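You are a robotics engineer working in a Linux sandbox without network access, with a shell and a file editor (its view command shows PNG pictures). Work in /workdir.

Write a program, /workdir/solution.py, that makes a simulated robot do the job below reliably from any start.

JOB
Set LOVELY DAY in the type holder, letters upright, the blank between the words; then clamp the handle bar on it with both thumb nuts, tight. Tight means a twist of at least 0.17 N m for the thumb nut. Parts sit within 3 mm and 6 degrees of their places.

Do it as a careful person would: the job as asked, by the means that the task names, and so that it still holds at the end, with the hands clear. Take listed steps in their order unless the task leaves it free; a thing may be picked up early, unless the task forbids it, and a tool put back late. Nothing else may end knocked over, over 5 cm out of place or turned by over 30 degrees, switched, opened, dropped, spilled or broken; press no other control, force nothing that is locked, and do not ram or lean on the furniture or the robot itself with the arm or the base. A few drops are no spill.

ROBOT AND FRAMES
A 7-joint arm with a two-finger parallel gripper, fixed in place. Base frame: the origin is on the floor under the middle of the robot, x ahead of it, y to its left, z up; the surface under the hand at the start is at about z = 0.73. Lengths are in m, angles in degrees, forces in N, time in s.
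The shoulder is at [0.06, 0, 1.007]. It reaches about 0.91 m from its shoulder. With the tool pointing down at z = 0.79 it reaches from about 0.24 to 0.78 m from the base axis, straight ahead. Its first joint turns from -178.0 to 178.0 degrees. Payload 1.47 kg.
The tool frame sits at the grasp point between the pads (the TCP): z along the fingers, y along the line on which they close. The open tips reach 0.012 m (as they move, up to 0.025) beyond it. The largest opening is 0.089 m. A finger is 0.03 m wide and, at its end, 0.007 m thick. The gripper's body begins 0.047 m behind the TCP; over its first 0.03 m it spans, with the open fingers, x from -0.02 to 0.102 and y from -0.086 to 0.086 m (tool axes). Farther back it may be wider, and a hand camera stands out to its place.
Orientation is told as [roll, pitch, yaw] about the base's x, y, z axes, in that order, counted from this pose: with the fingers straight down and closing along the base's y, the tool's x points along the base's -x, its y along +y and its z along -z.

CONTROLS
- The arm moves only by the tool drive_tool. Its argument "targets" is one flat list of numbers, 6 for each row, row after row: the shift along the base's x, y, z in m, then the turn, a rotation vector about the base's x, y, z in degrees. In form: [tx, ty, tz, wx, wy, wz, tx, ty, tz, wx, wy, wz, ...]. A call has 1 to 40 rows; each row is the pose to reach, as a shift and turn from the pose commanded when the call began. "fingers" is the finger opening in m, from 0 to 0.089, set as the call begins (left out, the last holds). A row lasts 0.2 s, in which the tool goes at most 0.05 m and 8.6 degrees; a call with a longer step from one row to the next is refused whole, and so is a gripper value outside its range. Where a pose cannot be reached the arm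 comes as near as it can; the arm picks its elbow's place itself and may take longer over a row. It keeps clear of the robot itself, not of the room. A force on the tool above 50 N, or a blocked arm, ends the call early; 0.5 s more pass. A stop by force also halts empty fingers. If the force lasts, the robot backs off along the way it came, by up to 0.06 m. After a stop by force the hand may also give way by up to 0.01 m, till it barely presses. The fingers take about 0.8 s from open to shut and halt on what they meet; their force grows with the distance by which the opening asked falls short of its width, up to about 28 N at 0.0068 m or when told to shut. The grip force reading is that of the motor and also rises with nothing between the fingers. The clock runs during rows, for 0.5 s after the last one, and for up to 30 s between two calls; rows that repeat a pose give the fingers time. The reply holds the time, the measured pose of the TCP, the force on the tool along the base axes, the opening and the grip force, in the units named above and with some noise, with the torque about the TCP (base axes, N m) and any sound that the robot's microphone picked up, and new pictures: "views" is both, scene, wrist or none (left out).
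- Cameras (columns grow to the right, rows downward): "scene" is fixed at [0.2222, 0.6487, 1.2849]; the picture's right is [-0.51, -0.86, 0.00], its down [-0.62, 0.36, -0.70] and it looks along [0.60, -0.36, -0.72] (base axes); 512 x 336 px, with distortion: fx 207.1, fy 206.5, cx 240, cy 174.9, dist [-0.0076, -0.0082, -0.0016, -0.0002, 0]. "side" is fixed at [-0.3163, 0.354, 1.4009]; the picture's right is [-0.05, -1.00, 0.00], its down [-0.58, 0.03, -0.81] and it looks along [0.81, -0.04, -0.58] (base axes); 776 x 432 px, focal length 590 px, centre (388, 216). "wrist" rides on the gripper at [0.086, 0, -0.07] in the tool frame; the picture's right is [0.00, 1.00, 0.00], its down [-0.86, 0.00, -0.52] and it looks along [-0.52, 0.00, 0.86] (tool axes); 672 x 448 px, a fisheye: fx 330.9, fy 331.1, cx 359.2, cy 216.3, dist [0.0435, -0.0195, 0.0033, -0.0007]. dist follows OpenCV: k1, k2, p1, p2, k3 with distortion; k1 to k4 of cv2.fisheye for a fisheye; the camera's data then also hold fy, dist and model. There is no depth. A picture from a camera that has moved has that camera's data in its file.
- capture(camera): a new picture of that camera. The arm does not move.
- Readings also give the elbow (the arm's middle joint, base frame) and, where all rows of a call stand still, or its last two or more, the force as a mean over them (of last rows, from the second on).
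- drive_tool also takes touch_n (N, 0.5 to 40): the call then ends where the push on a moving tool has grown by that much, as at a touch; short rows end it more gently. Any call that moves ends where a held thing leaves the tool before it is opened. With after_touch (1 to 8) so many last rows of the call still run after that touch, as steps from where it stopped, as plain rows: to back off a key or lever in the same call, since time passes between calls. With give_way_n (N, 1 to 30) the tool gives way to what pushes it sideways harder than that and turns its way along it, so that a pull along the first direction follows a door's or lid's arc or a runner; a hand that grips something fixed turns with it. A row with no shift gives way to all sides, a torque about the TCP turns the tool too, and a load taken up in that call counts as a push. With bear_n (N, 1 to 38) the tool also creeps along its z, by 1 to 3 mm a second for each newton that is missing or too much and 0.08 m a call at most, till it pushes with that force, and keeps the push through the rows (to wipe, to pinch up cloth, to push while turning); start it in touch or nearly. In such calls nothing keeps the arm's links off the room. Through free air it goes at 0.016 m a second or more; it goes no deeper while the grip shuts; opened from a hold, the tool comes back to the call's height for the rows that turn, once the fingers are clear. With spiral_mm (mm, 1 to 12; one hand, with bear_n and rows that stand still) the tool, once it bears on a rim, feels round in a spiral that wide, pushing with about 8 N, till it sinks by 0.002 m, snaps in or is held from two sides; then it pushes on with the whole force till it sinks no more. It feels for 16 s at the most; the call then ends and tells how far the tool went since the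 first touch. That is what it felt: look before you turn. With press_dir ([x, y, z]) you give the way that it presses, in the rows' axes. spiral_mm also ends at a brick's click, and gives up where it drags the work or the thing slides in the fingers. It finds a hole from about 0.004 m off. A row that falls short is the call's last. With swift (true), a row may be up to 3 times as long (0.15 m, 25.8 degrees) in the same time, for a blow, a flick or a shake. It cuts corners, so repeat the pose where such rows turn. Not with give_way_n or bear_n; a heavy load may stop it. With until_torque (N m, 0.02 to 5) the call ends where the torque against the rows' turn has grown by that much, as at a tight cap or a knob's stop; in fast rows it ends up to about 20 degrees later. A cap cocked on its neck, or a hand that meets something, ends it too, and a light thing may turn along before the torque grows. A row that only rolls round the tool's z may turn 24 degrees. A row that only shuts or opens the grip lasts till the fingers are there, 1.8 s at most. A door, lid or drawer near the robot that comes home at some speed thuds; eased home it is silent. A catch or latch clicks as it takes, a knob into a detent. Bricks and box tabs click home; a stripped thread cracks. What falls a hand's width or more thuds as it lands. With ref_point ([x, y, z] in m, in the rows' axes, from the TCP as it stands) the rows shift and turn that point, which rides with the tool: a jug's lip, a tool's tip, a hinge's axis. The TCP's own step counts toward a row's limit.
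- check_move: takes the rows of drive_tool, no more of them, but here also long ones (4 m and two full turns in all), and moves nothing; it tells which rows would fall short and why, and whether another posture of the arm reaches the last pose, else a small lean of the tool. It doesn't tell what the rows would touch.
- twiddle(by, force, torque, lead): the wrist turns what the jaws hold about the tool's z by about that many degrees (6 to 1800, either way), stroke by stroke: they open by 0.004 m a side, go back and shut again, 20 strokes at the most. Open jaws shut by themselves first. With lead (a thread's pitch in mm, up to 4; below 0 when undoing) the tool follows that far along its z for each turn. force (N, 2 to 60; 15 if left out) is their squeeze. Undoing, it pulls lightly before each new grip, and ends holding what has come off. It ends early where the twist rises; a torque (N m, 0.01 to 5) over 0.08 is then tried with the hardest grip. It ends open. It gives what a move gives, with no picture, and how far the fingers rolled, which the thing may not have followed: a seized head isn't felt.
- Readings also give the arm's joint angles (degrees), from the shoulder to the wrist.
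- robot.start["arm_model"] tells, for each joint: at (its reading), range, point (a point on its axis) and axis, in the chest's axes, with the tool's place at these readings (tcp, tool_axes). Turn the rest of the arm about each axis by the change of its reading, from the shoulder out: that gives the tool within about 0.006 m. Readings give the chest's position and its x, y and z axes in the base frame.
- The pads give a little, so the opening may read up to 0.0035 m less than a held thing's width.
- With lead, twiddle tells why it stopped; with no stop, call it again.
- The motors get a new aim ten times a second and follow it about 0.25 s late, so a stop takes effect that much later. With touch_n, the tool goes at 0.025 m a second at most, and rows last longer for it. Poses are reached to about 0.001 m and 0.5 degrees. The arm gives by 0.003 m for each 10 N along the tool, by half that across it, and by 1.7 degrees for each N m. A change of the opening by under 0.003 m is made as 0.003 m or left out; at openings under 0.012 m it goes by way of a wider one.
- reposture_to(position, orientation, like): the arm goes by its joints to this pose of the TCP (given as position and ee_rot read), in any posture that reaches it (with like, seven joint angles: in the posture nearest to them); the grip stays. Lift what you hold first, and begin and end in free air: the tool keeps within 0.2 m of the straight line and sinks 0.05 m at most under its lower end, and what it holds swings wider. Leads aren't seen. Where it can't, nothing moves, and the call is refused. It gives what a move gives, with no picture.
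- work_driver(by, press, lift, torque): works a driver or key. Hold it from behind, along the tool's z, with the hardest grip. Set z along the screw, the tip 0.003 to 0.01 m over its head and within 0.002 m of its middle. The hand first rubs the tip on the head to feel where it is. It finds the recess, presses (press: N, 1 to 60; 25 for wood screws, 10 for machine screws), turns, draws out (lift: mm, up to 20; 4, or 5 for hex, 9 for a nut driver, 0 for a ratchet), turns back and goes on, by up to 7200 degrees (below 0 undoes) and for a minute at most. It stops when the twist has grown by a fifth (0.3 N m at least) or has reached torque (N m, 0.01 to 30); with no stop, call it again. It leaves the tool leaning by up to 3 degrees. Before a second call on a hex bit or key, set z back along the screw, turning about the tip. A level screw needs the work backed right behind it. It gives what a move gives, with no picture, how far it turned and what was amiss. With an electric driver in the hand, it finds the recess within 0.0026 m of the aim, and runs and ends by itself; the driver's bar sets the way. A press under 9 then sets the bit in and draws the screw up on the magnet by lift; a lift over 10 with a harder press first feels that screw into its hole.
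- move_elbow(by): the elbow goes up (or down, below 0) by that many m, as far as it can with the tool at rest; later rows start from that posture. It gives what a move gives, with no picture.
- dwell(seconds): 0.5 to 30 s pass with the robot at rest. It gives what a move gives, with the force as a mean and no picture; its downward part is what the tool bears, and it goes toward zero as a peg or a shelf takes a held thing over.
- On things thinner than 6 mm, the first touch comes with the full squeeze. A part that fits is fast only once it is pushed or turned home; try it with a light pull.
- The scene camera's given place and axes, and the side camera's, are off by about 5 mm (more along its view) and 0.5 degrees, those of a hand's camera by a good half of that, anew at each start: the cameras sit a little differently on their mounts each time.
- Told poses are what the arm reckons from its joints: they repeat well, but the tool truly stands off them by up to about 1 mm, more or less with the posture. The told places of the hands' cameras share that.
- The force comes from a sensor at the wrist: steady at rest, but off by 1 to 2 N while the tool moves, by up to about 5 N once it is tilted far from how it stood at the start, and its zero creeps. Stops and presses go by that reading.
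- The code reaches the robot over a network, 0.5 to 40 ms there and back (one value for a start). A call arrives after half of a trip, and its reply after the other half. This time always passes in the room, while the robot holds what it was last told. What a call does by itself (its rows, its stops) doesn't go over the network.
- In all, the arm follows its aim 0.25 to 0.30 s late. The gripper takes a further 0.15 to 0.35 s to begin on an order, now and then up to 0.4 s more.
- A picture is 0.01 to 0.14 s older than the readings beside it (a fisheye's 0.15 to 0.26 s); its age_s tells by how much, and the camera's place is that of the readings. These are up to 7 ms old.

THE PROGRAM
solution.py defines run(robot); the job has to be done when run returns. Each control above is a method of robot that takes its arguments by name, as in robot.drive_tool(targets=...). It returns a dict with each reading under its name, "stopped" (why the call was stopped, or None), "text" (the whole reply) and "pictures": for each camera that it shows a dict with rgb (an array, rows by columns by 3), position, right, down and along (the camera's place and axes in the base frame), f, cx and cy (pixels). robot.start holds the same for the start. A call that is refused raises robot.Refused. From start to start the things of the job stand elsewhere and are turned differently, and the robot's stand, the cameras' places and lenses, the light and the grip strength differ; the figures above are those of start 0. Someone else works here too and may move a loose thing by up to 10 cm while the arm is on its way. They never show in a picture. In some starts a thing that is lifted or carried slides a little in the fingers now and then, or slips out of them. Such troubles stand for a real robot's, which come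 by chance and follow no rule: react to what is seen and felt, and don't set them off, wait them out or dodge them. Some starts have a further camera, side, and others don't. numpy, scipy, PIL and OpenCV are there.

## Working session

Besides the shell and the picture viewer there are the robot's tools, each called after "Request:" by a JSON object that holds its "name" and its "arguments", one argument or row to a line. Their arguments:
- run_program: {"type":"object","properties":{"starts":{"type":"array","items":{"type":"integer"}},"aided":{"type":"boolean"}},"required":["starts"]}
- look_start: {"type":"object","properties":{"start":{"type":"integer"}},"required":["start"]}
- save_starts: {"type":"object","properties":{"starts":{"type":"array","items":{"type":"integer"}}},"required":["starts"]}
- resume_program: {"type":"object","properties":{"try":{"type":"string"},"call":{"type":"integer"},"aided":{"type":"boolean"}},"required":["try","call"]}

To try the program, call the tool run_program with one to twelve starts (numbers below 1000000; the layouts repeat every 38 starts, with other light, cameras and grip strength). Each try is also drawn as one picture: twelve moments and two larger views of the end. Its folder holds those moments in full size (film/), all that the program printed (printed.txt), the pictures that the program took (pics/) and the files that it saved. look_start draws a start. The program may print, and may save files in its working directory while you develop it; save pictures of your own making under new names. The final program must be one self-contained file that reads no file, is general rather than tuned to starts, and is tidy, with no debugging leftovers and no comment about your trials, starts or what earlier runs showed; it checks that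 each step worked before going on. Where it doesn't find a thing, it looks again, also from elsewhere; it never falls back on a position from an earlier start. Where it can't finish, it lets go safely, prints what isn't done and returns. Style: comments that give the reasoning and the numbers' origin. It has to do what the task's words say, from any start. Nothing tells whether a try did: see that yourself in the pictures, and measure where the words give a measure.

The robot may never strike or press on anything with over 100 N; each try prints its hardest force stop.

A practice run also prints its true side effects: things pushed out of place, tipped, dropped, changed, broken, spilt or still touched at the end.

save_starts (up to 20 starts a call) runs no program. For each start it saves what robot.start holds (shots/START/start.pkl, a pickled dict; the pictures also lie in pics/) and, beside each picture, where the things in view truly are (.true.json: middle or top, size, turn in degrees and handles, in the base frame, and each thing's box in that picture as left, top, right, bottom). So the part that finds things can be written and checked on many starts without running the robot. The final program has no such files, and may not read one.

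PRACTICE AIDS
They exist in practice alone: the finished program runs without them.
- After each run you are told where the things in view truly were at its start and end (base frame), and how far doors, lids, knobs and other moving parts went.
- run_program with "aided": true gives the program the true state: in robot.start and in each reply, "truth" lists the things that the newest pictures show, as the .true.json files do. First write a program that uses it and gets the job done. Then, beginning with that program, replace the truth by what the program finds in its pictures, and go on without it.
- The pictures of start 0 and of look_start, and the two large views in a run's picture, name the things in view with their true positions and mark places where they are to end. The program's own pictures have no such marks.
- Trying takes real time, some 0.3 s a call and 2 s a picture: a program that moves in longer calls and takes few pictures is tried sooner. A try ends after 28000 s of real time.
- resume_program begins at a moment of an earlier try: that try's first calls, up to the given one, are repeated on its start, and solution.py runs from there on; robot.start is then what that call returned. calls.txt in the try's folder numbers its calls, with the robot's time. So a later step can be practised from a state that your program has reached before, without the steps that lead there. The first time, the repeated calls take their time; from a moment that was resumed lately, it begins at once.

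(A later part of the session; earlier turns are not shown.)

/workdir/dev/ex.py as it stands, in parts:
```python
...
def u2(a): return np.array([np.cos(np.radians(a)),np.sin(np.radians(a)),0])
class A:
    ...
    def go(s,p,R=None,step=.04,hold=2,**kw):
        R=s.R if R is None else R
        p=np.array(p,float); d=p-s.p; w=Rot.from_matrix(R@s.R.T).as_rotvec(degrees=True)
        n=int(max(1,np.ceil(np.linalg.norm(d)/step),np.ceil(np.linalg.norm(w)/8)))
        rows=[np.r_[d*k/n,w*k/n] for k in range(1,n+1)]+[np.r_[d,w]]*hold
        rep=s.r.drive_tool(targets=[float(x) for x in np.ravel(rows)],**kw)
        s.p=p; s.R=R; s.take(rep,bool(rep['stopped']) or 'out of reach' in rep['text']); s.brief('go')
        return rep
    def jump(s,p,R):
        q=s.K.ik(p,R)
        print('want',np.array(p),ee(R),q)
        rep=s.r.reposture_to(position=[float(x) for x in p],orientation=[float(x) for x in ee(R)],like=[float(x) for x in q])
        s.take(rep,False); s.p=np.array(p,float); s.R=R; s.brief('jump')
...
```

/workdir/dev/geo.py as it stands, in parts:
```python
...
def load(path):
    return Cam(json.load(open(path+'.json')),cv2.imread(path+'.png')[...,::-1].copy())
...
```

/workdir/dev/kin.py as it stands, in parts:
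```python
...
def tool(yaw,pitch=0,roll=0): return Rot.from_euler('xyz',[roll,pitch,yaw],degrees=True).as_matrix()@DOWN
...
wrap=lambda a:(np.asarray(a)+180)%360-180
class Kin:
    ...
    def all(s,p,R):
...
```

```bash
cd /workdir; cat solution.py; echo ------; cat dev/geo.py; echo ------; cat dev/kin.py; echo ------; cat dev/ex.py; echo -----; cat dev/lab.py; echo -----; cat dev/t9.py
```

```text
import sys; sys.path.insert(0,'/workdir/dev')
from ex import *
def run(robot):
    a=A(robot)
    def show(r,tag):
        w=r['pictures']['wrist']; R=np.array([w['right'],w['down'],w['along']]).T
        Rn=np.array([[0,1,0],[-.8559,0,-.5172],[-.5172,0,.8559]]).T; Rt=R@Rn.T
        print(tag,r.get('position'),r.get('ee_rot'),np.array(w['position'])-Rt@[.0863,0,-.0699],ee(Rt).round(2),w['age_s'],r.get('mean force'),r.get('moment'))
    a.jump([.45,.1,.9],tool(-90))
    for i in range(4): show(robot.drive_tool(targets=[0]*12,views='wrist'),'still')
    r=robot.capture(camera='wrist'); print(r.keys(),r['text']); show(r,'cap')
    for d in (.0003,.0003,.0003,-.0003,-.0003,-.0003): show(robot.drive_tool(targets=[d,d,d,0,0,d*500]*3,views='wrist'),'step')
    for d in (.03,-.03,.03,-.03): show(robot.drive_tool(targets=[0,0,d,0,0,0]*3,views='wrist'),'z')
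    for d in (.03,-.03): show(robot.drive_tool(targets=[d,0,0,0,0,0]*3,views='wrist'),'x')
    show(robot.drive_tool(targets=[0]*12,views='wrist'),'still')
    for d in (1,-1): show(robot.drive_tool(targets=sum([[0,0,0,0,0,d*k*20] for k in(1,2,3,3,3)],[]),views='wrist'),'turn')
    for w in (.03,.026,.02,.0,.03):
        r=robot.drive_tool(targets=[0]*6,fingers=w); print(w,r['clock'],r['width'],r['grip_force'])
    r=robot.check_move(targets=[.5,0,0,0,0,0]); print(r)
------
import numpy as np, cv2, json, pickle
from scipy.spatial.transform import Rotation as Rot
class Cam:
    def __init__(s,d,rgb=None):
        s.p=np.array(d['position'],float); R=np.array([d['right'],d['down'],d['along']],float).T
        u,_,v=np.linalg.svd(R); s.R=u@v
        s.f=np.array([d['f'],d.get('fy',d['f'])]); s.c=np.array([d['cx'],d['cy']]); s.k=np.array(d.get('dist',[0]*5),float)
        s.fish=d.get('model')=='fisheye'; s.rgb=d.get('rgb',rgb)
    def proj(s,P):
        q=(np.asarray(P,float)-s.p)@s.R
        if s.fish:
            r=np.hypot(q[...,0],q[...,1])+1e-12; t=np.arctan2(r,q[...,2]); t2=t*t; k=s.k
            td=t*(1+t2*(k[0]+t2*(k[1]+t2*(k[2]+t2*k[3]))))
            return q[...,:2]*(td/r)[...,None]*s.f+s.c
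        x=q[...,:2]/q[...,2:3]; r2=(x*x).sum(-1,keepdims=True)
        return x*(1+s.k[0]*r2+s.k[1]*r2*r2)*s.f+s.c
    def ray(s,uv):
        x=(np.asarray(uv,float)-s.c)/s.f
        if s.fish:
            td=np.linalg.norm(x,axis=-1)+1e-12; t=td.copy(); k=s.k
            for _ in range(8):
                t2=t*t; t=td/(1+t2*(k[0]+t2*(k[1]+t2*(k[2]+t2*k[3]))))
            d=np.concatenate([x*(np.sin(t)/td)[...,None],np.cos(t)[...,None]],-1)
        else:
            y=x.copy()
            for _ in range(5):
                r2=(y*y).sum(-1,keepdims=True); y=x/(1+s.k[0]*r2+s.k[1]*r2*r2)
            d=np.concatenate([y,np.ones_like(y[...,:1])],-1); d/=np.linalg.norm(d,axis=-1,keepdims=True)
        return d@s.R.T
    def onz(s,uv,z):
        d=s.ray(uv); return s.p+d*((z-s.p[2])/d[...,2])[...,None]
    def plane(s,o,ex,ey,xs,ys):
        X,Y=np.meshgrid(xs,ys); P=np.asarray(o)+X[...,None]*ex+Y[...,None]*ey
        uv=s.proj(P).astype(np.float32)
        return cv2.remap(s.rgb,uv[...,0],uv[...,1],cv2.INTER_CUBIC)
def load(path):
    return Cam(json.load(open(path+'.json')),cv2.imread(path+'.png')[...,::-1].copy())
def tri(cams,uvs):
    A=np.zeros((3,3));b=np.zeros(3)
    for c,u in zip(cams,uvs):
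        d=c.ray(np.array(u,float)); M=np.eye(3)-np.outer(d,d); A+=M; b+=M@c.p
    return np.linalg.solve(A,b)
------
import numpy as np
from scipy.spatial.transform import Rotation as Rot
DOWN=np.diag([-1.,1,-1])
def Rz(a):
    a=np.radians(a);c,s=np.cos(a),np.sin(a);o=np.zeros_like(c)
    return np.stack([np.stack([c,-s,o],-1),np.stack([s,c,o],-1),np.stack([o,o,o+1],-1)],-2)
def Ry(a):
    a=np.radians(a);c,s=np.cos(a),np.sin(a);o=np.zeros_like(c)
    return np.stack([np.stack([c,o,s],-1),np.stack([o,o+1,o],-1),np.stack([-s,o,c],-1)],-2)
def tool(yaw,pitch=0,roll=0): return Rot.from_euler('xyz',[roll,pitch,yaw],degrees=True).as_matrix()@DOWN
def ee(R): return Rot.from_matrix(R@DOWN).as_euler('xyz',degrees=True)
wrap=lambda a:(np.asarray(a)+180)%360-180
class Kin:
    def __init__(s,start):
        m=start['arm_model']; R=np.eye(3);t=np.zeros(3);P=[]
        for q,p,a in zip(m['at'],m['point'],m['axis']):
            p=R@p+t;a=R@a;P.append(p)
            Ri=Rot.from_rotvec(-a/np.linalg.norm(a)*q,degrees=True).as_matrix();R=Ri@R;t=Ri@(t-p)+p
        s.S=P[1]+start['chest position']; s.u=P[3]-P[1]; s.f=P[5]-P[3]; s.h=R@m['tcp']+t-P[5]
        for v in(s.u,s.f,s.h): v[1]=0
        s.T=np.diag([-1.,-1,1]); s.lim=np.array(m['range'])
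    def fk(s,q):
        q=np.asarray(q,float)
        R3=Rz(q[...,0])@Ry(q[...,1])@Rz(q[...,2]); E=s.S+R3@s.u
        R4=R3@Ry(q[...,3]); W=E+R4@s.f
        R6=R4@Rz(q[...,4])@Ry(q[...,5]); p=W+R6@s.h
        return p,R6@Rz(q[...,6])@s.T,E,W
    def all(s,p,R):
        q7=np.arange(s.lim[6,0],s.lim[6,1],.5)
        R6=R@s.T@Rz(-q7); d=p-R6@s.h-s.S
        lu,lf=np.linalg.norm(s.u),np.linalg.norm(s.f)
        c=((d*d).sum(1)-lu*lu-lf*lf)/(2*lu*lf)
        q4=np.degrees(np.arccos(np.clip(c,-1,1))+np.arctan2(s.u[0],s.u[2])-np.arctan2(s.f[0],s.f[2]))
        v=Ry(-q4)@s.u+s.f
        m=np.einsum('nji,nj->ni',R6,d); k=v[:,2]/np.hypot(m[:,0],m[:,2])
        ok=(abs(c)<1)&(abs(k)<1); out=[]
        q7,R6,d,q4,v,m,k=[x[ok] for x in(q7,R6,d,q4,v,m,k)]
        for sg in(1,-1):
            q6=wrap(np.degrees(np.arctan2(-m[:,0],m[:,2])+sg*np.arccos(k)))
            R5=R6@Ry(-q6); n=np.einsum('nji,nj->ni',R5,d)
            q5=np.degrees(np.arctan2(-n[:,1]*v[:,0],n[:,0]*v[:,0]))
            R3=R5@Rz(-q5)@Ry(-q4)
            for g in(1,-1):
                q1=np.degrees(np.arctan2(g*R3[:,1,2],g*R3[:,0,2])); q2=g*np.degrees(np.arccos(np.clip(R3[:,2,2],-1,1)))
                q3=np.degrees(np.arctan2(g*R3[:,2,1],-g*R3[:,2,0]))
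                out.append(np.c_[q1,q2,q3,q4,q5,q6,q7])
        Q=np.vstack(out)
        return Q[((Q>s.lim[:,0])&(Q<s.lim[:,1])).all(1)]
    def ik(s,p,R,margin=4):
        Q=s.all(np.asarray(p,float),R)
        room=np.minimum(Q-s.lim[:,0],s.lim[:,1]-Q)
        ok=(room.min(1)>margin)&(abs(Q[:,4])<100)&(abs(Q[:,2])<120)&(abs(Q[:,0]-np.degrees(np.arctan2(p[1],p[0]-.06)))<100)
        if not ok.any(): return None
        Q=Q[ok];room=room[ok]
        c=(Q[:,4]/30)**2+(Q[:,2]/90)**2+(np.maximum(0,20-room)**2).sum(1)/100
        return Q[np.argmin(c)]
------
import numpy as np, json, pickle
from kin import *
from geo import Cam
np.set_printoptions(precision=4,suppress=True,linewidth=170)
def u2(a): return np.array([np.cos(np.radians(a)),np.sin(np.radians(a)),0])
class A:
    def __init__(s,robot):
        s.r=robot; s.K=Kin(robot.start); s.take(robot.start,True); s.shots=[]
    def take(s,rep,sync):
        s.last=rep; s.q=np.array(rep['joint angles']); s.mp=np.array(rep['position']); s.mR=tool(rep['ee_rot'][2],rep['ee_rot'][1],rep['ee_rot'][0])
        if sync: s.p=s.mp.copy(); s.R=s.mR.copy()
    def brief(s,tag=''):
        r=s.last; print(tag,r['clock'],r['position'],r['ee_rot'],'F',r.get('mean force',r['contact_force']),'M',r['moment'],'w',r['width'],r['grip_force'],'q',r['joint angles'],r['stopped'] or '', [l for l in r['text'].split('\n') if l.split(':')[0] not in ('clock','position','ee_rot','contact_force','mean force','moment','width','grip_force','joint angles','elbow','chest position','chest axes',"joints allow a turn about the tool's z of")])
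    def go(s,p,R=None,step=.04,hold=2,**kw):
        R=s.R if R is None else R
        p=np.array(p,float); d=p-s.p; w=Rot.from_matrix(R@s.R.T).as_rotvec(degrees=True)
        n=int(max(1,np.ceil(np.linalg.norm(d)/step),np.ceil(np.linalg.norm(w)/8)))
        rows=[np.r_[d*k/n,w*k/n] for k in range(1,n+1)]+[np.r_[d,w]]*hold
        rep=s.r.drive_tool(targets=[float(x) for x in np.ravel(rows)],**kw)
        s.p=p; s.R=R; s.take(rep,bool(rep['stopped']) or 'out of reach' in rep['text']); s.brief('go')
        return rep
    def jump(s,p,R):
        q=s.K.ik(p,R)
        print('want',np.array(p),ee(R),q)
        rep=s.r.reposture_to(position=[float(x) for x in p],orientation=[float(x) for x in ee(R)],like=[float(x) for x in q])
        s.take(rep,False); s.p=np.array(p,float); s.R=R; s.brief('jump')
    def shot(s,cam='wrist'):
        s.r.dwell(seconds=.5)
        rep=s.r.capture(camera=cam); d=dict(rep['pictures'][cam]); d['tcp']=rep.get('position'); d['ee']=rep.get('ee_rot'); d['truth']=rep.get('truth'); d['width']=rep.get('width'); d['q']=rep.get('joint angles')
        s.shots.append(d); pickle.dump(s.shots,open('shots.pkl','wb')); return d
    def visit(s,p,R,up=.93):
        s.go([s.p[0],s.p[1],max(up,s.p[2])])
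        s.jump(np.r_[p[:2],max(up,p[2])],R); s.go(p)
-----
import numpy as np, cv2
from scipy.optimize import least_squares
from geo import *
from kin import *
MM=1e-3
def arc(cx,cy,rx,ry,a0,a1): 
    a=np.radians(np.linspace(a0,a1,16)); return list(zip(cx+rx*np.cos(a),cy+ry*np.sin(a)))
STROKES={'L':(12,2.3,[[(-2.9,9),(-2.9,-4.05),(3.7,-4.05)]]),
 'E':(10.7,1.9,[[(3.5,5.45),(-3.1,5.45),(-3.1,-3.45),(3.7,-3.45)],[(-3.1,1.1),(3.2,1.1)]]),
 'V':(10.7,2.1,[[(-4.4,7.4),(0,-4),(4.4,7.4)]]),
 'Y':(10.7,2.1,[[(-4.3,7.4),(0,.6),(4.3,7.4)],[(0,.6),(0,-6)]]),
 'A':(10.1,2.0,[[(-4.3,-5),(0,5.8),(4.3,-5)],[(-2.3,-.7),(2.3,-.7)]]),
 'D':(10,1.9,[[(-.2,5.15),(-3.1,5.15),(-3.1,-3.15)]+arc(-.2,1,3.9,4.15,-90,90)]),
 'O':(9.6,1.8,[arc(0,1,3.7,3.9,0,360)])}
def art(letter):
    k=10; im=np.zeros((26*k+1,26*k+1),np.uint8); px=lambda p:np.int32(np.round((np.array(p)+13)*k))
    h,w,lines=STROKES[letter]
    cv2.polylines(im,[px(l) for l in lines],False,255,int(w*k)); y=np.arange(len(im))/k-13
    im[abs(y-1)>h/2]=0
    cv2.rectangle(im,px((-5.6,-7.9)),px((5.6,-6.9)),255,-1)
    out=np.full(im.shape,.25,np.float32); out[np.ix_(abs(y)<9.5,abs(y)<7.5)]=1; out[im>0]=.2
    return cv2.GaussianBlur(out,(0,0),.45*k)
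ART={l:art(l) for l in STROKES}
def grid(hx,hy,st):
    X,Y=np.meshgrid(np.arange(-hx,hx+1e-9,st),np.arange(-hy,hy+1e-9,st)); return np.c_[X.ravel(),Y.ravel(),0*X.ravel()]
G=grid(8.4,10.2,.6)
TPL={l:ART[l][np.int32(np.round((G[:,1]+13)*10)),np.int32(np.round((G[:,0]+13)*10))] for l in ART}
def unit(v): v=v-v.mean(-1,keepdims=True); return v/(np.linalg.norm(v,axis=-1,keepdims=True)+1e-9)
TPL={l:unit(v) for l,v in TPL.items()}
from scipy.ndimage import map_coordinates
def samp(im,uv): return map_coordinates(im,[uv[...,1],uv[...,0]],order=1,mode='nearest')
def fit_label(c,p,yaw,letter):
    im=c.rgb[...,1:].mean(2)
    f=lambda x:unit(samp(im,c.proj(p+np.r_[x[:2],0]*MM+(G*MM*(1+x[3]*.1))@Rz(yaw+x[2]*5).T)))-TPL[letter]
    r=least_squares(lambda x:f(x-10),np.full(4,10.),diff_step=.01,max_nfev=20); x=r.x-10
    return p+np.r_[x[:2],0]*MM,yaw+x[2]*5,1+x[3]*.1,1-r.cost
-----
import sys,itertools,copy; sys.path.insert(0,'/workdir/dev')
from lab import *; from mont import mont
np.set_printoptions(precision=3,suppress=True,linewidth=170)
S=pickle.load(open('runs/007_start20/shots.pkl','rb')); C=[Cam(s) for s in S]
T=[t for t in json.load(open('shots/20/all.json')) if t['name']=='letter block' and t['tilt']==0]
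let='AYELDOYV'
obs=[]
def corr(c,d):
    c=copy.copy(c); c.p=c.p+c.R@d[:3]*MM; c.R=c.R@Rot.from_rotvec(d[3:6],degrees=True).as_matrix(); c.f=c.f*(1+d[6]/100); c.c=c.c+d[7:9]; return c
d=np.zeros(9); P=np.array([t['centre'][:2]+[.7635] for t in T])
for it in range(2):
  obs=[]
  for i,c in enumerate(C):
    c=corr(c,d)
    for j,t in enumerate(T):
        o=P[j]; uv=c.proj(o)
        if not(20<uv[1]<400 and 30<uv[0]<640) or np.linalg.norm(o-c.p)>.26: continue
        im=c.rgb[...,1:].mean(2); off=grid(10,10,1)*MM
        sc=unit(samp(im,c.proj(o+off[:,None]+(G*MM)@Rz(t['yaw']).T)))@TPL[let[j]]
        p,yaw,s,q=fit_label(c,o+off[sc.argmax()],t['yaw'],let[j])
        if q>.8: obs.append((i,j,c.proj(p))); 
        if it==1 and q>.8 and i<8: print(i,let[j],'%.2f %.3f %.1f'%(q,s,yaw-t['yaw']))
  for nfree in (9,6):
    def res(x):
        dd=np.r_[x[:nfree],np.zeros(9-nfree)]; Q=np.c_[x[nfree:].reshape(-1,2)*MM,np.full(len(T),.7635)]; cs=[corr(c,dd) for c in C]
        return np.concatenate([cs[i].proj(Q[j])-uv for i,j,uv in obs])
    r=least_squares(res,np.r_[np.zeros(nfree),P[:,:2].ravel()/MM],loss='soft_l1',f_scale=.5)
    d=np.r_[r.x[:nfree],np.zeros(9-nfree)]; P[:,:2]=r.x[nfree:].reshape(-1,2)*MM
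    print(len(obs),d,'rms',r.fun.std(),(P[:,:2]-[t['centre'][:2] for t in T]).ravel()*1e3)
print([(o[0],np.round(e,1).tolist()) for o,e in zip(obs,r.fun.reshape(-1,2))])
C=[corr(c,d) for c in C]; pickle.dump(C,open('dev/c20.pkl','wb'))
ims=[]
g=np.arange(-130,131)*.0001
for l in 'LOVEYDA':
    acc=[]
    for i,j,uv in obs:
        if let[j]==l and np.linalg.norm(C[i].p-P[j])<.17:
            p,yaw,s,q=fit_label(C[i],P[j],T[j]['yaw'],l); R=Rz(yaw); acc.append(C[i].plane(p,R[:,0],R[:,1],g,-g))
    a=np.mean(acc,0).astype(np.uint8)[...,::-1].copy(); b=(ART[l][::-1]>.6).astype(np.uint8)
    cv2.drawContours(a,cv2.findContours(b,cv2.RETR_LIST,cv2.CHAIN_APPROX_NONE)[0],-1,(0,255,0),1); ims.append(a)
mont(ims,'pics/a.png',7,1,1)
```

View /workdir/start0/pics/000_wrist.png

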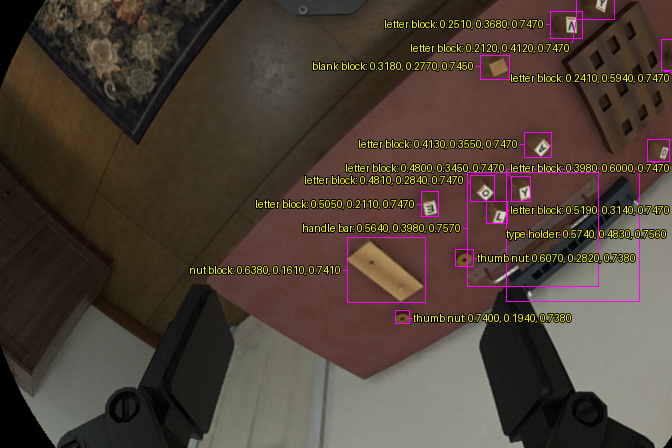

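```bash
cd /workdir; cat lay.py; ls pics; python3 - <<'E'
import json
for s in (3,4):
    for t in json.load(open(f'shots/{s}/all.json')): print(s,{k:v for k,v in t.items() if k not in('box',)})
E
```

```text
import json,pickle,numpy as np
for s in range(38):
    st=pickle.load(open(f'shots/{s}/start.pkl','rb'))
    T={}
    for c in ['side','scene','wrist']:
        try: d=json.load(open(f'shots/{s}/pics/000_{c}.true.json'))
        except: continue
        for t in d['things']: T[(t['name'],tuple(t['centre']))]=t
    T=list(T.values())
    json.dump(T,open(f'shots/{s}/all.json','w'))
    g=lambda n:[t for t in T if t['name']==n]
    L=np.array([t['centre'] for t in T])
    r=np.hypot(L[:,0]-.06,L[:,1])
    h=g('type holder')[0]; b=g('handle bar')[0]
    print(s,list(st['pictures']),st['position'],st['ee_rot'],'H',h['centre'],h['yaw'],'B',b['centre'][:2],b['yaw'],len(g('letter block')),len(g('blank block')),len(g('thumb nut')),set(t['name'] for t in T)-{'type holder','letter block','blank block','thumb nut','handle bar','nut block'},'r %.2f %.2f'%(r.min(),r.max()), set(t.get('tilt') for t in T))
a.png
b.png
m0.png
m12.png
m24.png
m36.png
3 {'name': 'type holder', 'centre': [0.418, -0.138, 0.756], 'size': [0.264, 0.052, 0.052], 'yaw': 129.0, 'tilt': 0, 'foot_top_z': [0.73, 0.782]}
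3 {'name': 'letter block', 'centre': [0.298, 0.15, 0.747], 'size': [0.016, 0.02, 0.034], 'yaw': 90.0, 'tilt': 0, 'foot_top_z': [0.73, 0.763]}
3 {'name': 'letter block', 'centre': [0.537, 0.019, 0.747], 'size': [0.016, 0.02, 0.034], 'yaw': 3.0, 'tilt': 0, 'foot_top_z': [0.73, 0.763]}
3 {'name': 'letter block', 'centre': [0.347, 0.104, 0.747], 'size': [0.016, 0.02, 0.034], 'yaw': -103.0, 'tilt': 0, 'foot_top_z': [0.73, 0.763]}
3 {'name': 'blank block', 'centre': [0.605, 0.212, 0.745], 'size': [0.016, 0.02, 0.03], 'yaw': -35.0, 'tilt': 0, 'foot_top_z': [0.73, 0.76]}
3 {'name': 'letter block', 'centre': [0.569, -0.018, 0.747], 'size': [0.016, 0.02, 0.034], 'yaw': -103.0, 'tilt': 0, 'foot_top_z': [0.73, 0.763]}
3 {'name': 'letter block', 'centre': [0.612, 0.009, 0.747], 'size': [0.016, 0.02, 0.034], 'yaw': -15.0, 'tilt': 0, 'foot_top_z': [0.73, 0.763]}
3 {'name': 'letter block', 'centre': [0.359, 0.054, 0.747], 'size': [0.016, 0.02, 0.034], 'yaw': 116.0, 'tilt': 0, 'foot_top_z': [0.73, 0.763]}
3 {'name': 'letter block', 'centre': [0.402, 0.027, 0.747], 'size': [0.016, 0.02, 0.034], 'yaw': -65.0, 'tilt': 0, 'foot_top_z': [0.73, 0.763]}
3 {'name': 'letter block', 'centre': [0.633, 0.289, 0.747], 'size': [0.016, 0.02, 0.034], 'yaw': -16.0, 'tilt': 0, 'foot_top_z': [0.73, 0.763]}
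3 {'name': 'letter block', 'centre': [0.534, 0.311, 0.747], 'size': [0.016, 0.02, 0.034], 'yaw': -172.0, 'tilt': 0, 'foot_top_z': [0.73, 0.763]}
3 {'name': 'handle bar', 'centre': [0.624, -0.194, 0.757], 'size': [0.264, 0.026, 0.055], 'yaw': -94.0, 'tilt': 0, 'foot_top_z': [0.73, 0.785]}
3 {'name': 'thumb nut', 'centre': [0.54, -0.29, 0.738], 'size': [0.025, 0.025, 0.017], 'yaw': -38.0, 'tilt': 0, 'foot_top_z': [0.73, 0.747]}
3 {'name': 'thumb nut', 'centre': [0.456, -0.43, 0.738], 'size': [0.025, 0.025, 0.017], 'yaw': 159.0, 'tilt': 0, 'foot_top_z': [0.73, 0.747]}
3 {'name': 'nut block', 'centre': [0.465, -0.337, 0.741], 'size': [0.05, 0.13, 0.022], 'yaw': -90.0, 'tilt': 0, 'foot_top_z': [0.73, 0.752]}
3 {'name': 'light switch rocker', 'centre': [0.686, -0.55, 1.143], 'handles': [[0.687, -0.55, 1.123]], 'moves': 'turns', 'axis': [0.0, -1.0, 0.0], 'pivot': [0.687, -0.55, 1.143], 'now': 7.0, 'shut_open': [-7.0, 7.0]}
4 {'name': 'type holder', 'centre': [0.384, 0.346, 0.756], 'size': [0.264, 0.052, 0.052], 'yaw': 5.0, 'tilt': 0, 'foot_top_z': [0.73, 0.782]}
4 {'name': 'letter block', 'centre': [0.126, 0.396, 0.747], 'size': [0.016, 0.02, 0.034], 'yaw': 89.0, 'tilt': 0, 'foot_top_z': [0.73, 0.763]}
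4 {'name': 'letter block', 'centre': [0.122, 0.625, 0.747], 'size': [0.016, 0.02, 0.034], 'yaw': -96.0, 'tilt': 0, 'foot_top_z': [0.73, 0.763]}
4 {'name': 'letter block', 'centre': [0.265, 0.442, 0.747], 'size': [0.016, 0.02, 0.034], 'yaw': 27.0, 'tilt': 0, 'foot_top_z': [0.73, 0.763]}
4 {'name': 'blank block', 'centre': [0.175, 0.489, 0.745], 'size': [0.016, 0.02, 0.03], 'yaw': -84.0, 'tilt': 0, 'foot_top_z': [0.73, 0.76]}
4 {'name': 'letter block', 'centre': [0.204, 0.449, 0.747], 'size': [0.016, 0.02, 0.034], 'yaw': 100.0, 'tilt': 0, 'foot_top_z': [0.73, 0.763]}
4 {'name': 'letter block', 'centre': [0.216, 0.527, 0.747], 'size': [0.016, 0.02, 0.034], 'yaw': 152.0, 'tilt': 0, 'foot_top_z': [0.73, 0.763]}
4 {'name': 'letter block', 'centre': [0.163, 0.302, 0.747], 'size': [0.016, 0.02, 0.034], 'yaw': 53.0, 'tilt': 0, 'foot_top_z': [0.73, 0.763]}
4 {'name': 'letter block', 'centre': [-0.077, 0.588, 0.747], 'size': [0.016, 0.02, 0.034], 'yaw': -176.0, 'tilt': 0, 'foot_top_z': [0.73, 0.763]}
4 {'name': 'letter block', 'centre': [0.207, 0.642, 0.747], 'size': [0.016, 0.02, 0.034], 'yaw': 163.0, 'tilt': 0, 'foot_top_z': [0.73, 0.763]}
4 {'name': 'letter block', 'centre': [0.132, 0.466, 0.747], 'size': [0.016, 0.02, 0.034], 'yaw': 169.0, 'tilt': 0, 'foot_top_z': [0.73, 0.763]}
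4 {'name': 'handle bar', 'centre': [0.267, 0.575, 0.757], 'size': [0.264, 0.026, 0.055], 'yaw': 177.0, 'tilt': 0, 'foot_top_z': [0.73, 0.785]}
4 {'name': 'thumb nut', 'centre': [0.317, 0.463, 0.738], 'size': [0.025, 0.025, 0.017], 'yaw': -106.0, 'tilt': 0, 'foot_top_z': [0.73, 0.747]}
4 {'name': 'thumb nut', 'centre': [0.487, 0.542, 0.738], 'size': [0.025, 0.025, 0.017], 'yaw': 69.0, 'tilt': 0, 'foot_top_z': [0.73, 0.747]}
4 {'name': 'nut block', 'centre': [0.438, 0.465, 0.741], 'size': [0.05, 0.13, 0.022], 'yaw': 0.0, 'tilt': 0, 'foot_top_z': [0.73, 0.752]}
```

```bash
cd /workdir; cat dev/walls.json | head -c 900; echo; cat > solution.py <<'E'
import sys; sys.path.insert(0,'/workdir/dev')
from ex import *
def run(robot):
    a=A(robot); T=json.load(open('/workdir/shots/4/all.json'))
    H=[t for t in T if t['name']=='type holder'][0]; hp=np.array(H['centre']); hy=H['yaw']
    B=[t for t in T if t['name'] in('letter block','blank block')]
    B.sort(key=lambda t:t['centre'][1])
    for k,t in enumerate(B[:3]):
        top=t['foot_top_z'][1]; c=np.array(t['centre'])
        best=None
        for f in(0,180):
            az=np.degrees(np.arctan2(c[1],c[0]-.06))
            sc=abs(wrap(t['yaw']+f-az))
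            if best is None or min(sc,60)+(f==180)>best[0]: best=(min(sc,60)+(f==180),f)
        f=best[1]; R=tool(t['yaw']+f); off=.0045
        p=c+off*u2(t['yaw']); p[2]=top-.009+.025
        a.jump([p[0],p[1],.87],R); a.go(a.p,fingers=.036,hold=1)
        a.go(p); a.go(p,fingers=0.0,hold=1); a.go([p[0],p[1],.87],views='wrist')
        q=hp+(k*.02-.09+off)*u2(hy); R=tool(hy+f)
        a.jump([q[0],q[1],.87],R); a.go([q[0],q[1],p[2]+.026],views='wrist')
        a.go([q[0],q[1],p[2]-.003],step=.004,touch_n=4,views='wrist')
        a.go(a.p,fingers=.03,hold=1); a.go([q[0],q[1],.87],views='wrist')
E
```

```text
{"0": [45, 0.7866737418743774], "1": [45, 0.7881685619276757], "2": [45, 0.788746893027748], "3": [0, 0.6769350612029684], "4": [90, 0.6791764850428961], "5": [45, 0.8327863239875636], "6": [45, 0.725712082349549], "7": [0, 0.685681799890214], "8": [45, 0.7801626891964986], "9": [45, 0.7870855647709356], "10": [45, 0.8297100530617088], "11": [45, 0.729213813842498], "12": [45, 0.7763048713496685], "13": [45, 0.8222506876085685], "14": [45, 0.7825614226097924], "15": [45, 0.7769068743158344], "16": [45, 0.7711580261214106], "17": [45, 0.7830786990747426], "18": [45, 0.7294288321455771], "19": [45, 0.7830529054290277], "20": [0, 0.6787379688235647], "21": [45, 0.7796053502657344], "22": [45, 0.7306717851846266], "23": [45, 0.776261718639474], "24": [0, 0.6819934780895839], "25": [45, 0.7702636767159792], "26": [45, 0.785135549239978], "27": [45, 0.7727445552468308], "28": [0, 0.68376700715
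```

Request:
{"name": "run_program", "arguments": {
  "starts": [4],
  "aided": true
}}

```text
start 4: the program ran to its end; ended at 49 s after 30 calls; force stops 0; side effects: none; picture: runs/009_start4/film.png
truly, at the start (base frame, m): type holder middle [0.384, 0.346, 0.756], turned 5.0 degrees; letter block middle [0.126, 0.396, 0.747], turned 89.0 degrees; letter block middle [0.122, 0.625, 0.747], turned -96.0 degrees; letter block middle [0.265, 0.442, 0.747], turned 27.0 degrees; blank block middle [0.175, 0.489, 0.745], turned -84.0 degrees; letter block middle [0.204, 0.449, 0.747], turned 100.0 degrees; letter block middle [0.216, 0.527, 0.747], turned 152.0 degrees; letter block middle [0.163, 0.302, 0.747], turned 53.0 degrees; letter block middle [-0.077, 0.588, 0.747], turned -176.0 degrees; letter block middle [0.207, 0.642, 0.747], turned 163.0 degrees; letter block middle [0.132, 0.466, 0.747], turned 169.0 degrees; handle bar middle [0.267, 0.575, 0.757], turned 177.0 degrees; thumb nut middle [0.317, 0.463, 0.738], turned -106.0 degrees; thumb nut middle [0.487, 0.542, 0.738], turned 69.0 degrees; nut block middle [0.438, 0.465, 0.741], turned 0.0 degrees
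truly, at the end (base frame, m): type holder middle [0.384, 0.346, 0.756], turned 5.0 degrees; letter block middle [0.314, 0.34, 0.748], turned 5.0 degrees; letter block middle [0.122, 0.625, 0.747], turned -96.0 degrees; letter block middle [0.334, 0.342, 0.748], turned 5.0 degrees; blank block middle [0.175, 0.489, 0.745], turned -84.0 degrees; letter block middle [0.204, 0.449, 0.747], turned 100.0 degrees; letter block middle [0.216, 0.527, 0.747], turned 152.0 degrees; letter block middle [0.294, 0.338, 0.748], turned 5.0 degrees; letter block middle [-0.077, 0.588, 0.747], turned -176.0 degrees; letter block middle [0.207, 0.642, 0.747], turned 163.0 degrees; letter block middle [0.132, 0.466, 0.747], turned 169.0 degrees; handle bar middle [0.267, 0.575, 0.757], turned 177.0 degrees; thumb nut middle [0.317, 0.463, 0.738], turned -106.0 degrees; thumb nut middle [0.487, 0.542, 0.738], turned 69.0 degrees; nut block middle [0.438, 0.465, 0.741], turned 0.0 degrees; type rest middle [-0.037, 0.465, 0.739], turned 0.0 degrees
ch as was asked; the commanded pose now lies on the row's line, as far along as the tool got"]
go 32.6 [0.3188, 0.3405, 0.783] [-0.1, 0.0, -174.9] F [-0.15, 0.29, 0.06] M [0.01, -0.02, 0.0] w 0.03 0.1 q [93.2, 14.9, -39.2, 137.3, 17.9, 32.3, 34.5]  []
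go 34.2 [0.3188, 0.3393, 0.8703] [-0.1, 0.1, -174.9] F [-0.36, -0.18, 0.32] M [0.0, -0.02, 0.01] w 0.03 0.0 q [96.4, -0.5, -43.7, 134.5, -0.5, 45.7, 47.9]  []
want [0.269 0.444 0.87 ] [   0.    0. -153.] [ 63.7303  10.8307   1.1063 120.5585  -0.2771  48.6131  38.    ]
jump 35.8 [0.2694, 0.4438, 0.8699] [0.0, 0.2, -153.1] F [-0.1, -0.3, 0.0] M [0.04, -0.01, 0.0] w 0.03 0.0 q [62.7, 10.7, 2.1, 120.7, -0.7, 48.4, 38.3]  []
go 37.1 [0.2691, 0.4439, 0.8703] [-0.1, 0.2, -153.0] F [-0.05, -0.14, -0.08] M [0.02, -0.01, 0.0] w 0.036 0.0 q [62.9, 10.6, 2.0, 120.8, -0.6, 48.4, 38.3]  []
go 38.6 [0.2688, 0.4438, 0.7788] [0.0, 0.0, -153.0] F [0.1, 0.11, -0.29] M [0.0, 0.0, 0.01] w 0.036 0.2 q [62.5, 21.1, 2.4, 123.9, -1.5, 35.0, 39.0]  []
go 40.0 [0.2688, 0.4438, 0.7789] [0.0, 0.0, -153.0] F [0.01, -0.06, 0.13] M [0.0, 0.0, 0.01] w 0.0199 24.8 q [62.5, 21.1, 2.3, 123.9, -1.5, 35.1, 39.0]  []
go 41.5 [0.2686, 0.4443, 0.87] [0.1, 0.1, -153.1] F [-0.2, -0.04, 0.47] M [-0.02, 0.01, 0.0] w 0.0199 24.8 q [61.7, 10.8, 3.3, 120.6, -0.9, 48.6, 38.6]  []
want [0.3387 0.342  0.87  ] [   0.    0. -175.] [ 46.9789   2.3207   3.8741 131.4634  -0.2171  46.2214  46.    ]
jump 42.7 [0.3391, 0.3416, 0.8705] [-0.2, 0.0, -175.0] F [0.2, 0.4, 0.2] M [-0.06, 0.03, 0.0] w 0.0199 25.3 q [54.0, 2.1, -3.3, 131.6, 0.3, 46.1, 45.5]  []
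go 44.0 [0.3383, 0.3419, 0.8047] [-0.2, 0.0, -174.8] F [-0.08, 0.2, -0.16] M [-0.02, -0.02, 0.0] w 0.0199 24.8 q [53.4, 10.1, -2.6, 134.6, 1.1, 35.2, 44.8]  []
go 46.3 [0.3382, 0.3423, 0.7798] [-0.2, -0.1, -174.8] F [-1.1, -0.4, 1.0] M [0.02, -0.01, 0.0] w 0.0199 24.8 q [53.2, 13.8, -2.3, 135.0, 1.4, 31.2, 44.6] stopped in row 9: the force on the tool changed by as much as was asked; the commanded pose now lies on the row's line, as far along as the tool got ["stopped in row 9: the force on the tool changed by as much as was asked; the commanded pose now lies on the row's line, as far along as the tool got"]
go 47.7 [0.3382, 0.3423, 0.7798] [-0.2, -0.1, -174.8] F [-0.36, -0.11, 0.44] M [0.01, -0.04, 0.0] w 0.03 0.0 q [53.2, 13.8, -2.3, 135.0, 1.4, 31.2, 44.6]  []
go 49.2 [0.3388, 0.3418, 0.8704] [-0.2, 0.0, -174.9] F [-0.18, -0.21, 0.37] M [0.02, -0.01, 0.01] w 0.03 0.0 q [52.7, 2.2, -2.0, 131.6, 0.3, 46.2, 45.4]  []
```

```bash
cd /workdir; cut -c1-190 runs/009_start4/printed.txt | head -24; ls runs/009_start4/pics; python3 dev/mont.py pics/a.png 2 1 runs/009_start4/pics/*0[5-9]_wrist.png  2>&1 | tail -1; cat dev/mont.py
```

```text
want [0.1657 0.3056 0.87  ] [   0.    0. -127.] [ 71.1208 -20.2306  -0.2008 154.4739  -0.0969  45.7567  18.    ]
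jump 4.0 [0.1654, 0.3057, 0.8699] [0.1, -0.1, -127.3] F [0.2, 0.0, 0.0] M [-0.01, 0.03, 0.0] w 0.0888 0.1 q [68.9, -20.2, 2.2, 154.4, 1.0, 45.9, 17.5]  []
go 5.7 [0.1655, 0.3057, 0.8699] [0.1, -0.1, -126.9] F [0.19, 0.13, 0.01] M [-0.01, 0.02, 0.0] w 0.0364 0.1 q [68.9, -20.1, 2.2, 154.3, 1.0, 46.0, 17.2]  []
go 7.2 [0.1655, 0.3057, 0.7791] [0.0, -0.2, -126.9] F [-0.1, 0.18, -0.28] M [-0.01, -0.02, 0.0] w 0.0364 0.1 q [67.8, -4.0, 3.3, 158.8, 0.7, 25.4, 17.4]  []
go 8.9 [0.1654, 0.3058, 0.7791] [0.0, -0.2, -126.9] F [-0.06, 0.03, 0.03] M [-0.01, 0.01, 0.0] w 0.0199 24.8 q [67.8, -4.0, 3.3, 158.7, 0.7, 25.4, 17.4]  []
go 10.4 [0.1659, 0.3054, 0.87] [0.1, -0.2, -126.9] F [-0.14, -0.13, 0.19] M [-0.02, -0.01, 0.0] w 0.0199 25.1 q [67.3, -20.2, 3.7, 154.3, 1.7, 46.0, 16.5]  []
want [0.2988 0.3385 0.87  ] [   0.    0. -175.] [ 59.0672  -2.4317  -4.2486 137.0293  -0.253   45.396   50.    ]
jump 11.8 [0.2994, 0.3386, 0.8699] [0.2, -0.1, -174.9] F [-0.4, 0.2, -0.5] M [-0.02, -0.06, 0.0] w 0.0199 24.7 q [56.4, -2.2, -1.7, 136.7, -0.2, 45.7, 49.9]  []
go 13.1 [0.2986, 0.3385, 0.8048] [0.0, 0.0, -174.8] F [0.14, 0.15, -0.49] M [0.0, -0.01, 0.0] w 0.0199 24.8 q [55.9, 6.0, -1.1, 140.1, 0.2, 33.9, 49.5]  []
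go 15.5 [0.2988, 0.3391, 0.7795] [0.0, 0.0, -174.8] F [-0.1, 0.7, 0.6] M [0.01, 0.01, 0.0] w 0.0199 25.1 q [55.7, 10.0, -0.8, 140.5, 0.4, 29.5, 49.4] stopped in row 9: the force on the tool 
go 16.6 [0.2988, 0.3391, 0.7795] [0.0, 0.0, -174.8] F [0.01, 0.25, 0.33] M [-0.03, 0.0, 0.01] w 0.03 0.1 q [55.7, 10.0, -0.8, 140.5, 0.4, 29.5, 49.4]  []
go 18.1 [0.2983, 0.3385, 0.8707] [0.0, 0.0, -174.8] F [-0.06, -0.04, 0.2] M [-0.01, 0.01, 0.0] w 0.03 0.1 q [55.0, -2.6, -0.2, 137.1, -0.1, 45.5, 49.7]  []
want [0.1261 0.4005 0.87  ] [  0.   0. -91.] [ 78.822   -3.9369   1.8053 138.7224   0.1746  45.2127  -8.5   ]
jump 20.0 [0.126, 0.401, 0.8706] [-0.1, 0.0, -90.7] F [0.2, 0.2, 0.2] M [-0.03, 0.03, -0.01] w 0.03 0.0 q [68.0, -4.1, 12.6, 138.6, 1.3, 45.4, -9.8]  []
go 21.1 [0.1263, 0.401, 0.8694] [-0.1, 0.0, -91.2] F [0.02, 0.0, 0.06] M [0.01, 0.0, 0.0] w 0.036 0.0 q [67.9, -3.9, 12.6, 138.7, 1.3, 45.2, -9.2]  []
go 22.6 [0.1258, 0.4006, 0.7788] [-0.2, 0.0, -91.1] F [0.0, 0.21, -0.29] M [-0.01, -0.01, 0.0] w 0.036 0.1 q [67.4, 9.1, 12.8, 142.3, -3.9, 28.9, -5.5]  []
go 24.1 [0.1258, 0.4005, 0.7788] [-0.2, 0.0, -91.1] F [-0.01, -0.02, 0.17] M [-0.01, 0.0, 0.0] w 0.0199 25.7 q [67.4, 9.1, 12.8, 142.3, -3.8, 28.9, -5.5]  []
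go 25.6 [0.1261, 0.4005, 0.8699] [-0.1, 0.0, -91.2] F [-0.06, -0.16, 0.08] M [-0.01, 0.01, 0.01] w 0.0199 24.9 q [66.2, -4.1, 14.4, 138.7, 1.6, 45.3, -9.4]  []
want [0.3187 0.3403 0.87  ] [   0.    0. -175.] [122.7793  -0.2419 -70.0009 134.3261  -0.3174  45.7571  48.    ]
jump 27.9 [0.3188, 0.3401, 0.8697] [0.2, 0.0, -175.0] F [-0.1, 0.2, -0.1] M [-0.02, -0.01, 0.0] w 0.0199 25.1 q [98.9, 0.0, -46.1, 134.3, -0.2, 45.8, 48.0]  []
go 29.2 [0.3192, 0.3403, 0.8046] [0.1, -0.1, -174.8] F [0.19, 0.42, -0.29] M [0.0, -0.01, 0.01] w 0.0199 24.8 q [95.6, 11.2, -42.3, 136.9, 13.0, 35.5, 38.0]  []
go 31.3 [0.3188, 0.3406, 0.783] [0.0, 0.0, -174.8] F [-0.3, 1.1, 0.1] M [0.04, -0.01, 0.0] w 0.0199 24.5 q [93.2, 14.9, -39.2, 137.2, 17.9, 32.4, 34.6] stopped in row 8: the force on the too
go 32.6 [0.3188, 0.3405, 0.783] [-0.1, 0.0, -174.9] F [-0.15, 0.29, 0.06] M [0.01, -0.02, 0.0] w 0.03 0.1 q [93.2, 14.9, -39.2, 137.3, 17.9, 32.3, 34.5]  []
go 34.2 [0.3188, 0.3393, 0.8703] [-0.1, 0.1, -174.9] F [-0.36, -0.18, 0.32] M [0.0, -0.02, 0.01] w 0.03 0.0 q [96.4, -0.5, -43.7, 134.5, -0.5, 45.7, 47.9]  []
000_scene.json
000_scene.png
000_side.json
000_side.png
000_wrist.json
000_wrist.png
006_wrist.json
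006_wrist.png
009_wrist.json
009_wrist.png
010_wrist.json
010_wrist.png
012_wrist.json
012_wrist.png
019_wrist.json
019_wrist.png
021_wrist.json
021_wrist.png
023_wrist.json
023_wrist.png
025_wrist.json
025_wrist.png
031_wrist.json
031_wrist.png
034_wrist.json
034_wrist.png
035_wrist.json
035_wrist.png
038_wrist.json
038_wrist.png
import sys,cv2,numpy as np
def mont(files,out,cols=2,scale=1.0,gamma=0.7):
    ims=[]
    for f in files:
        im=cv2.imread(f) if isinstance(f,str) else f
        im=(255*(im/255.)**gamma).astype(np.uint8)
        im=cv2.resize(im,None,fx=scale,fy=scale,interpolation=cv2.INTER_CUBIC if scale>1 else cv2.INTER_AREA)
        if isinstance(f,str): cv2.putText(im,f.split('/')[-1][:-4],(5,18),0,0.55,(0,255,255),1)
        ims.append(im)
    H=max(i.shape[0] for i in ims);W=max(i.shape[1] for i in ims)
    ims=[cv2.copyMakeBorder(i,0,H-i.shape[0],0,W-i.shape[1],0) for i in ims]
    while len(ims)%cols: ims.append(np.zeros_like(ims[0]))
    cv2.imwrite(out,np.vstack([np.hstack(ims[i:i+cols]) for i in range(0,len(ims),cols)]))
if __name__=='__main__':
    mont(sys.argv[4:],sys.argv[1],int(sys.argv[2]),float(sys.argv[3]))
```

```bash
cd /workdir; P=runs/009_start4/pics; python3 dev/mont.py pics/a.png 2 1 $P/031_wrist.png $P/034_wrist.png $P/035_wrist.png $P/038_wrist.png
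```

```text
(no output)
```

View /workdir/pics/a.png

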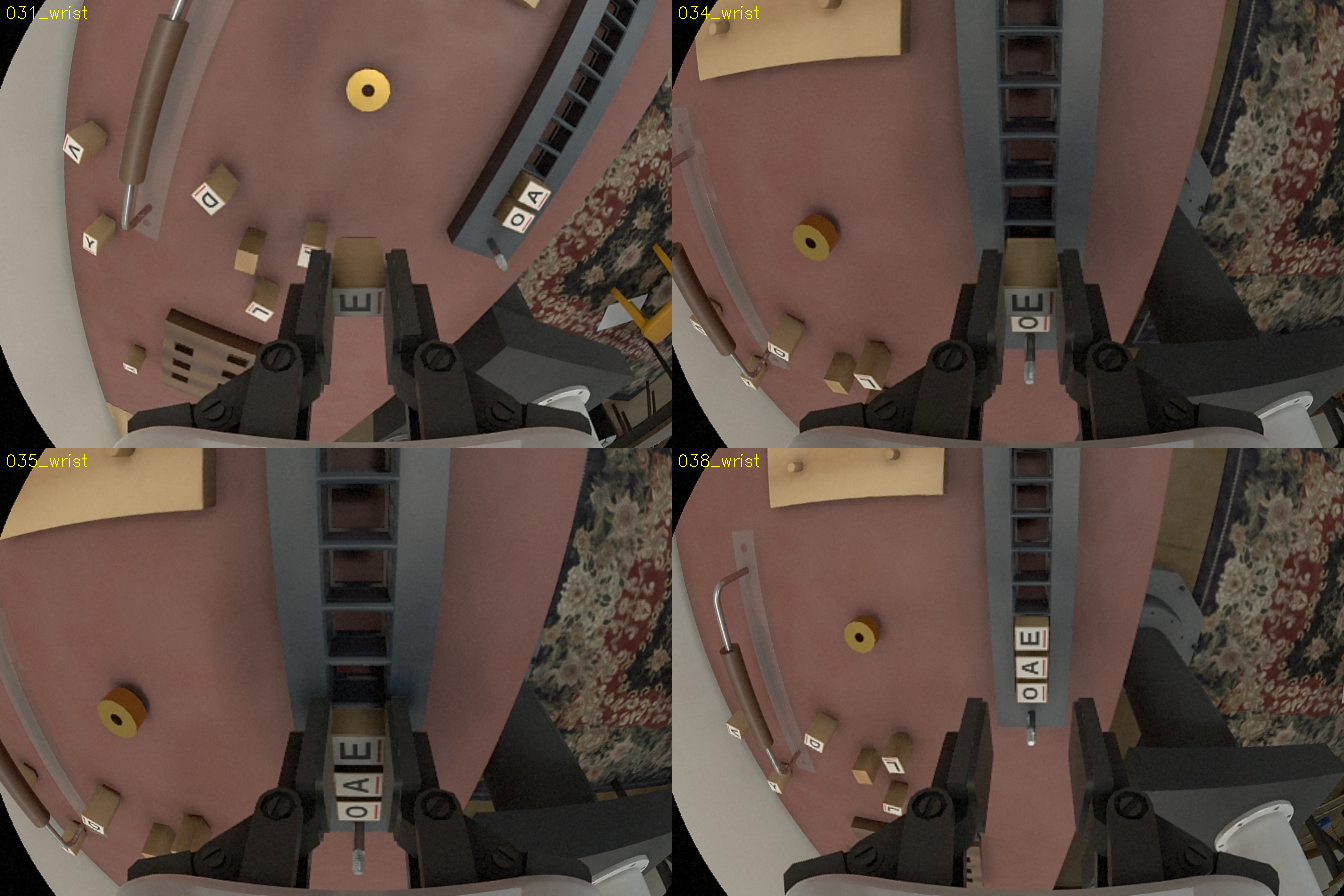

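```bash
cd /workdir; tail -3 runs/009_start4/calls.txt | cut -c1-200; cat > solution.py <<'E'
import sys; sys.path.insert(0,'/workdir/dev')
from ex import *
def run(robot):
    a=A(robot); T=json.load(open('/workdir/shots/4/all.json'))
    H=[t for t in T if t['name']=='type holder'][0]; hp=np.array(H['centre']); hy=H['yaw']
    B=[t for t in T if t['name'] in('letter block','blank block')]
    B.sort(key=lambda t:t['centre'][1])
    for k,t in zip((7,8,9),(B[3],B[4],B[6])):
        top=t['foot_top_z'][1]; c=np.array(t['centre'])
        f=180 if abs(wrap(t['yaw']+180-60))>40 else 0
        R=tool(t['yaw']+f); off=.0045
        p=c+off*u2(t['yaw']); p[2]=top-.009+.025
        a.jump([p[0],p[1],.87],R); a.go(a.p,fingers=.036,hold=1)
        a.go(p); a.go(p,fingers=0.0,hold=1); a.go([p[0],p[1],.87])
        q=hp+(k*.02-.09+off)*u2(hy); R=tool(hy+f)
        a.jump([q[0],q[1],.87],R); a.go([q[0],q[1],p[2]+.026])
        a.go([q[0],q[1],p[2]-.003],step=.004,touch_n=4)
        a.go(a.p,fingers=.03,hold=1); a.go([q[0],q[1],.87])
    t=[t for t in T if t['name']=='handle bar'][0]; p=np.array(t['centre']); p[2]=.791; R=tool(t['yaw'])
    a.jump([p[0],p[1],.87],R); a.go(a.p,fingers=.036,hold=1,views='wrist')
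    a.go(p); a.go(p,fingers=0.0,hold=1,views='wrist'); a.go([p[0],p[1],.89],views='both')
    a.jump([hp[0],hp[1],.89],tool(hy+180)); a.go([hp[0],hp[1],.791+.056],views='both')
    a.go([hp[0],hp[1],.791+.03],step=.002,touch_n=4,views='both')
E
```

```text
28 46.3 s drive_tool
29 47.7 s drive_tool
30 49.2 s drive_tool
```

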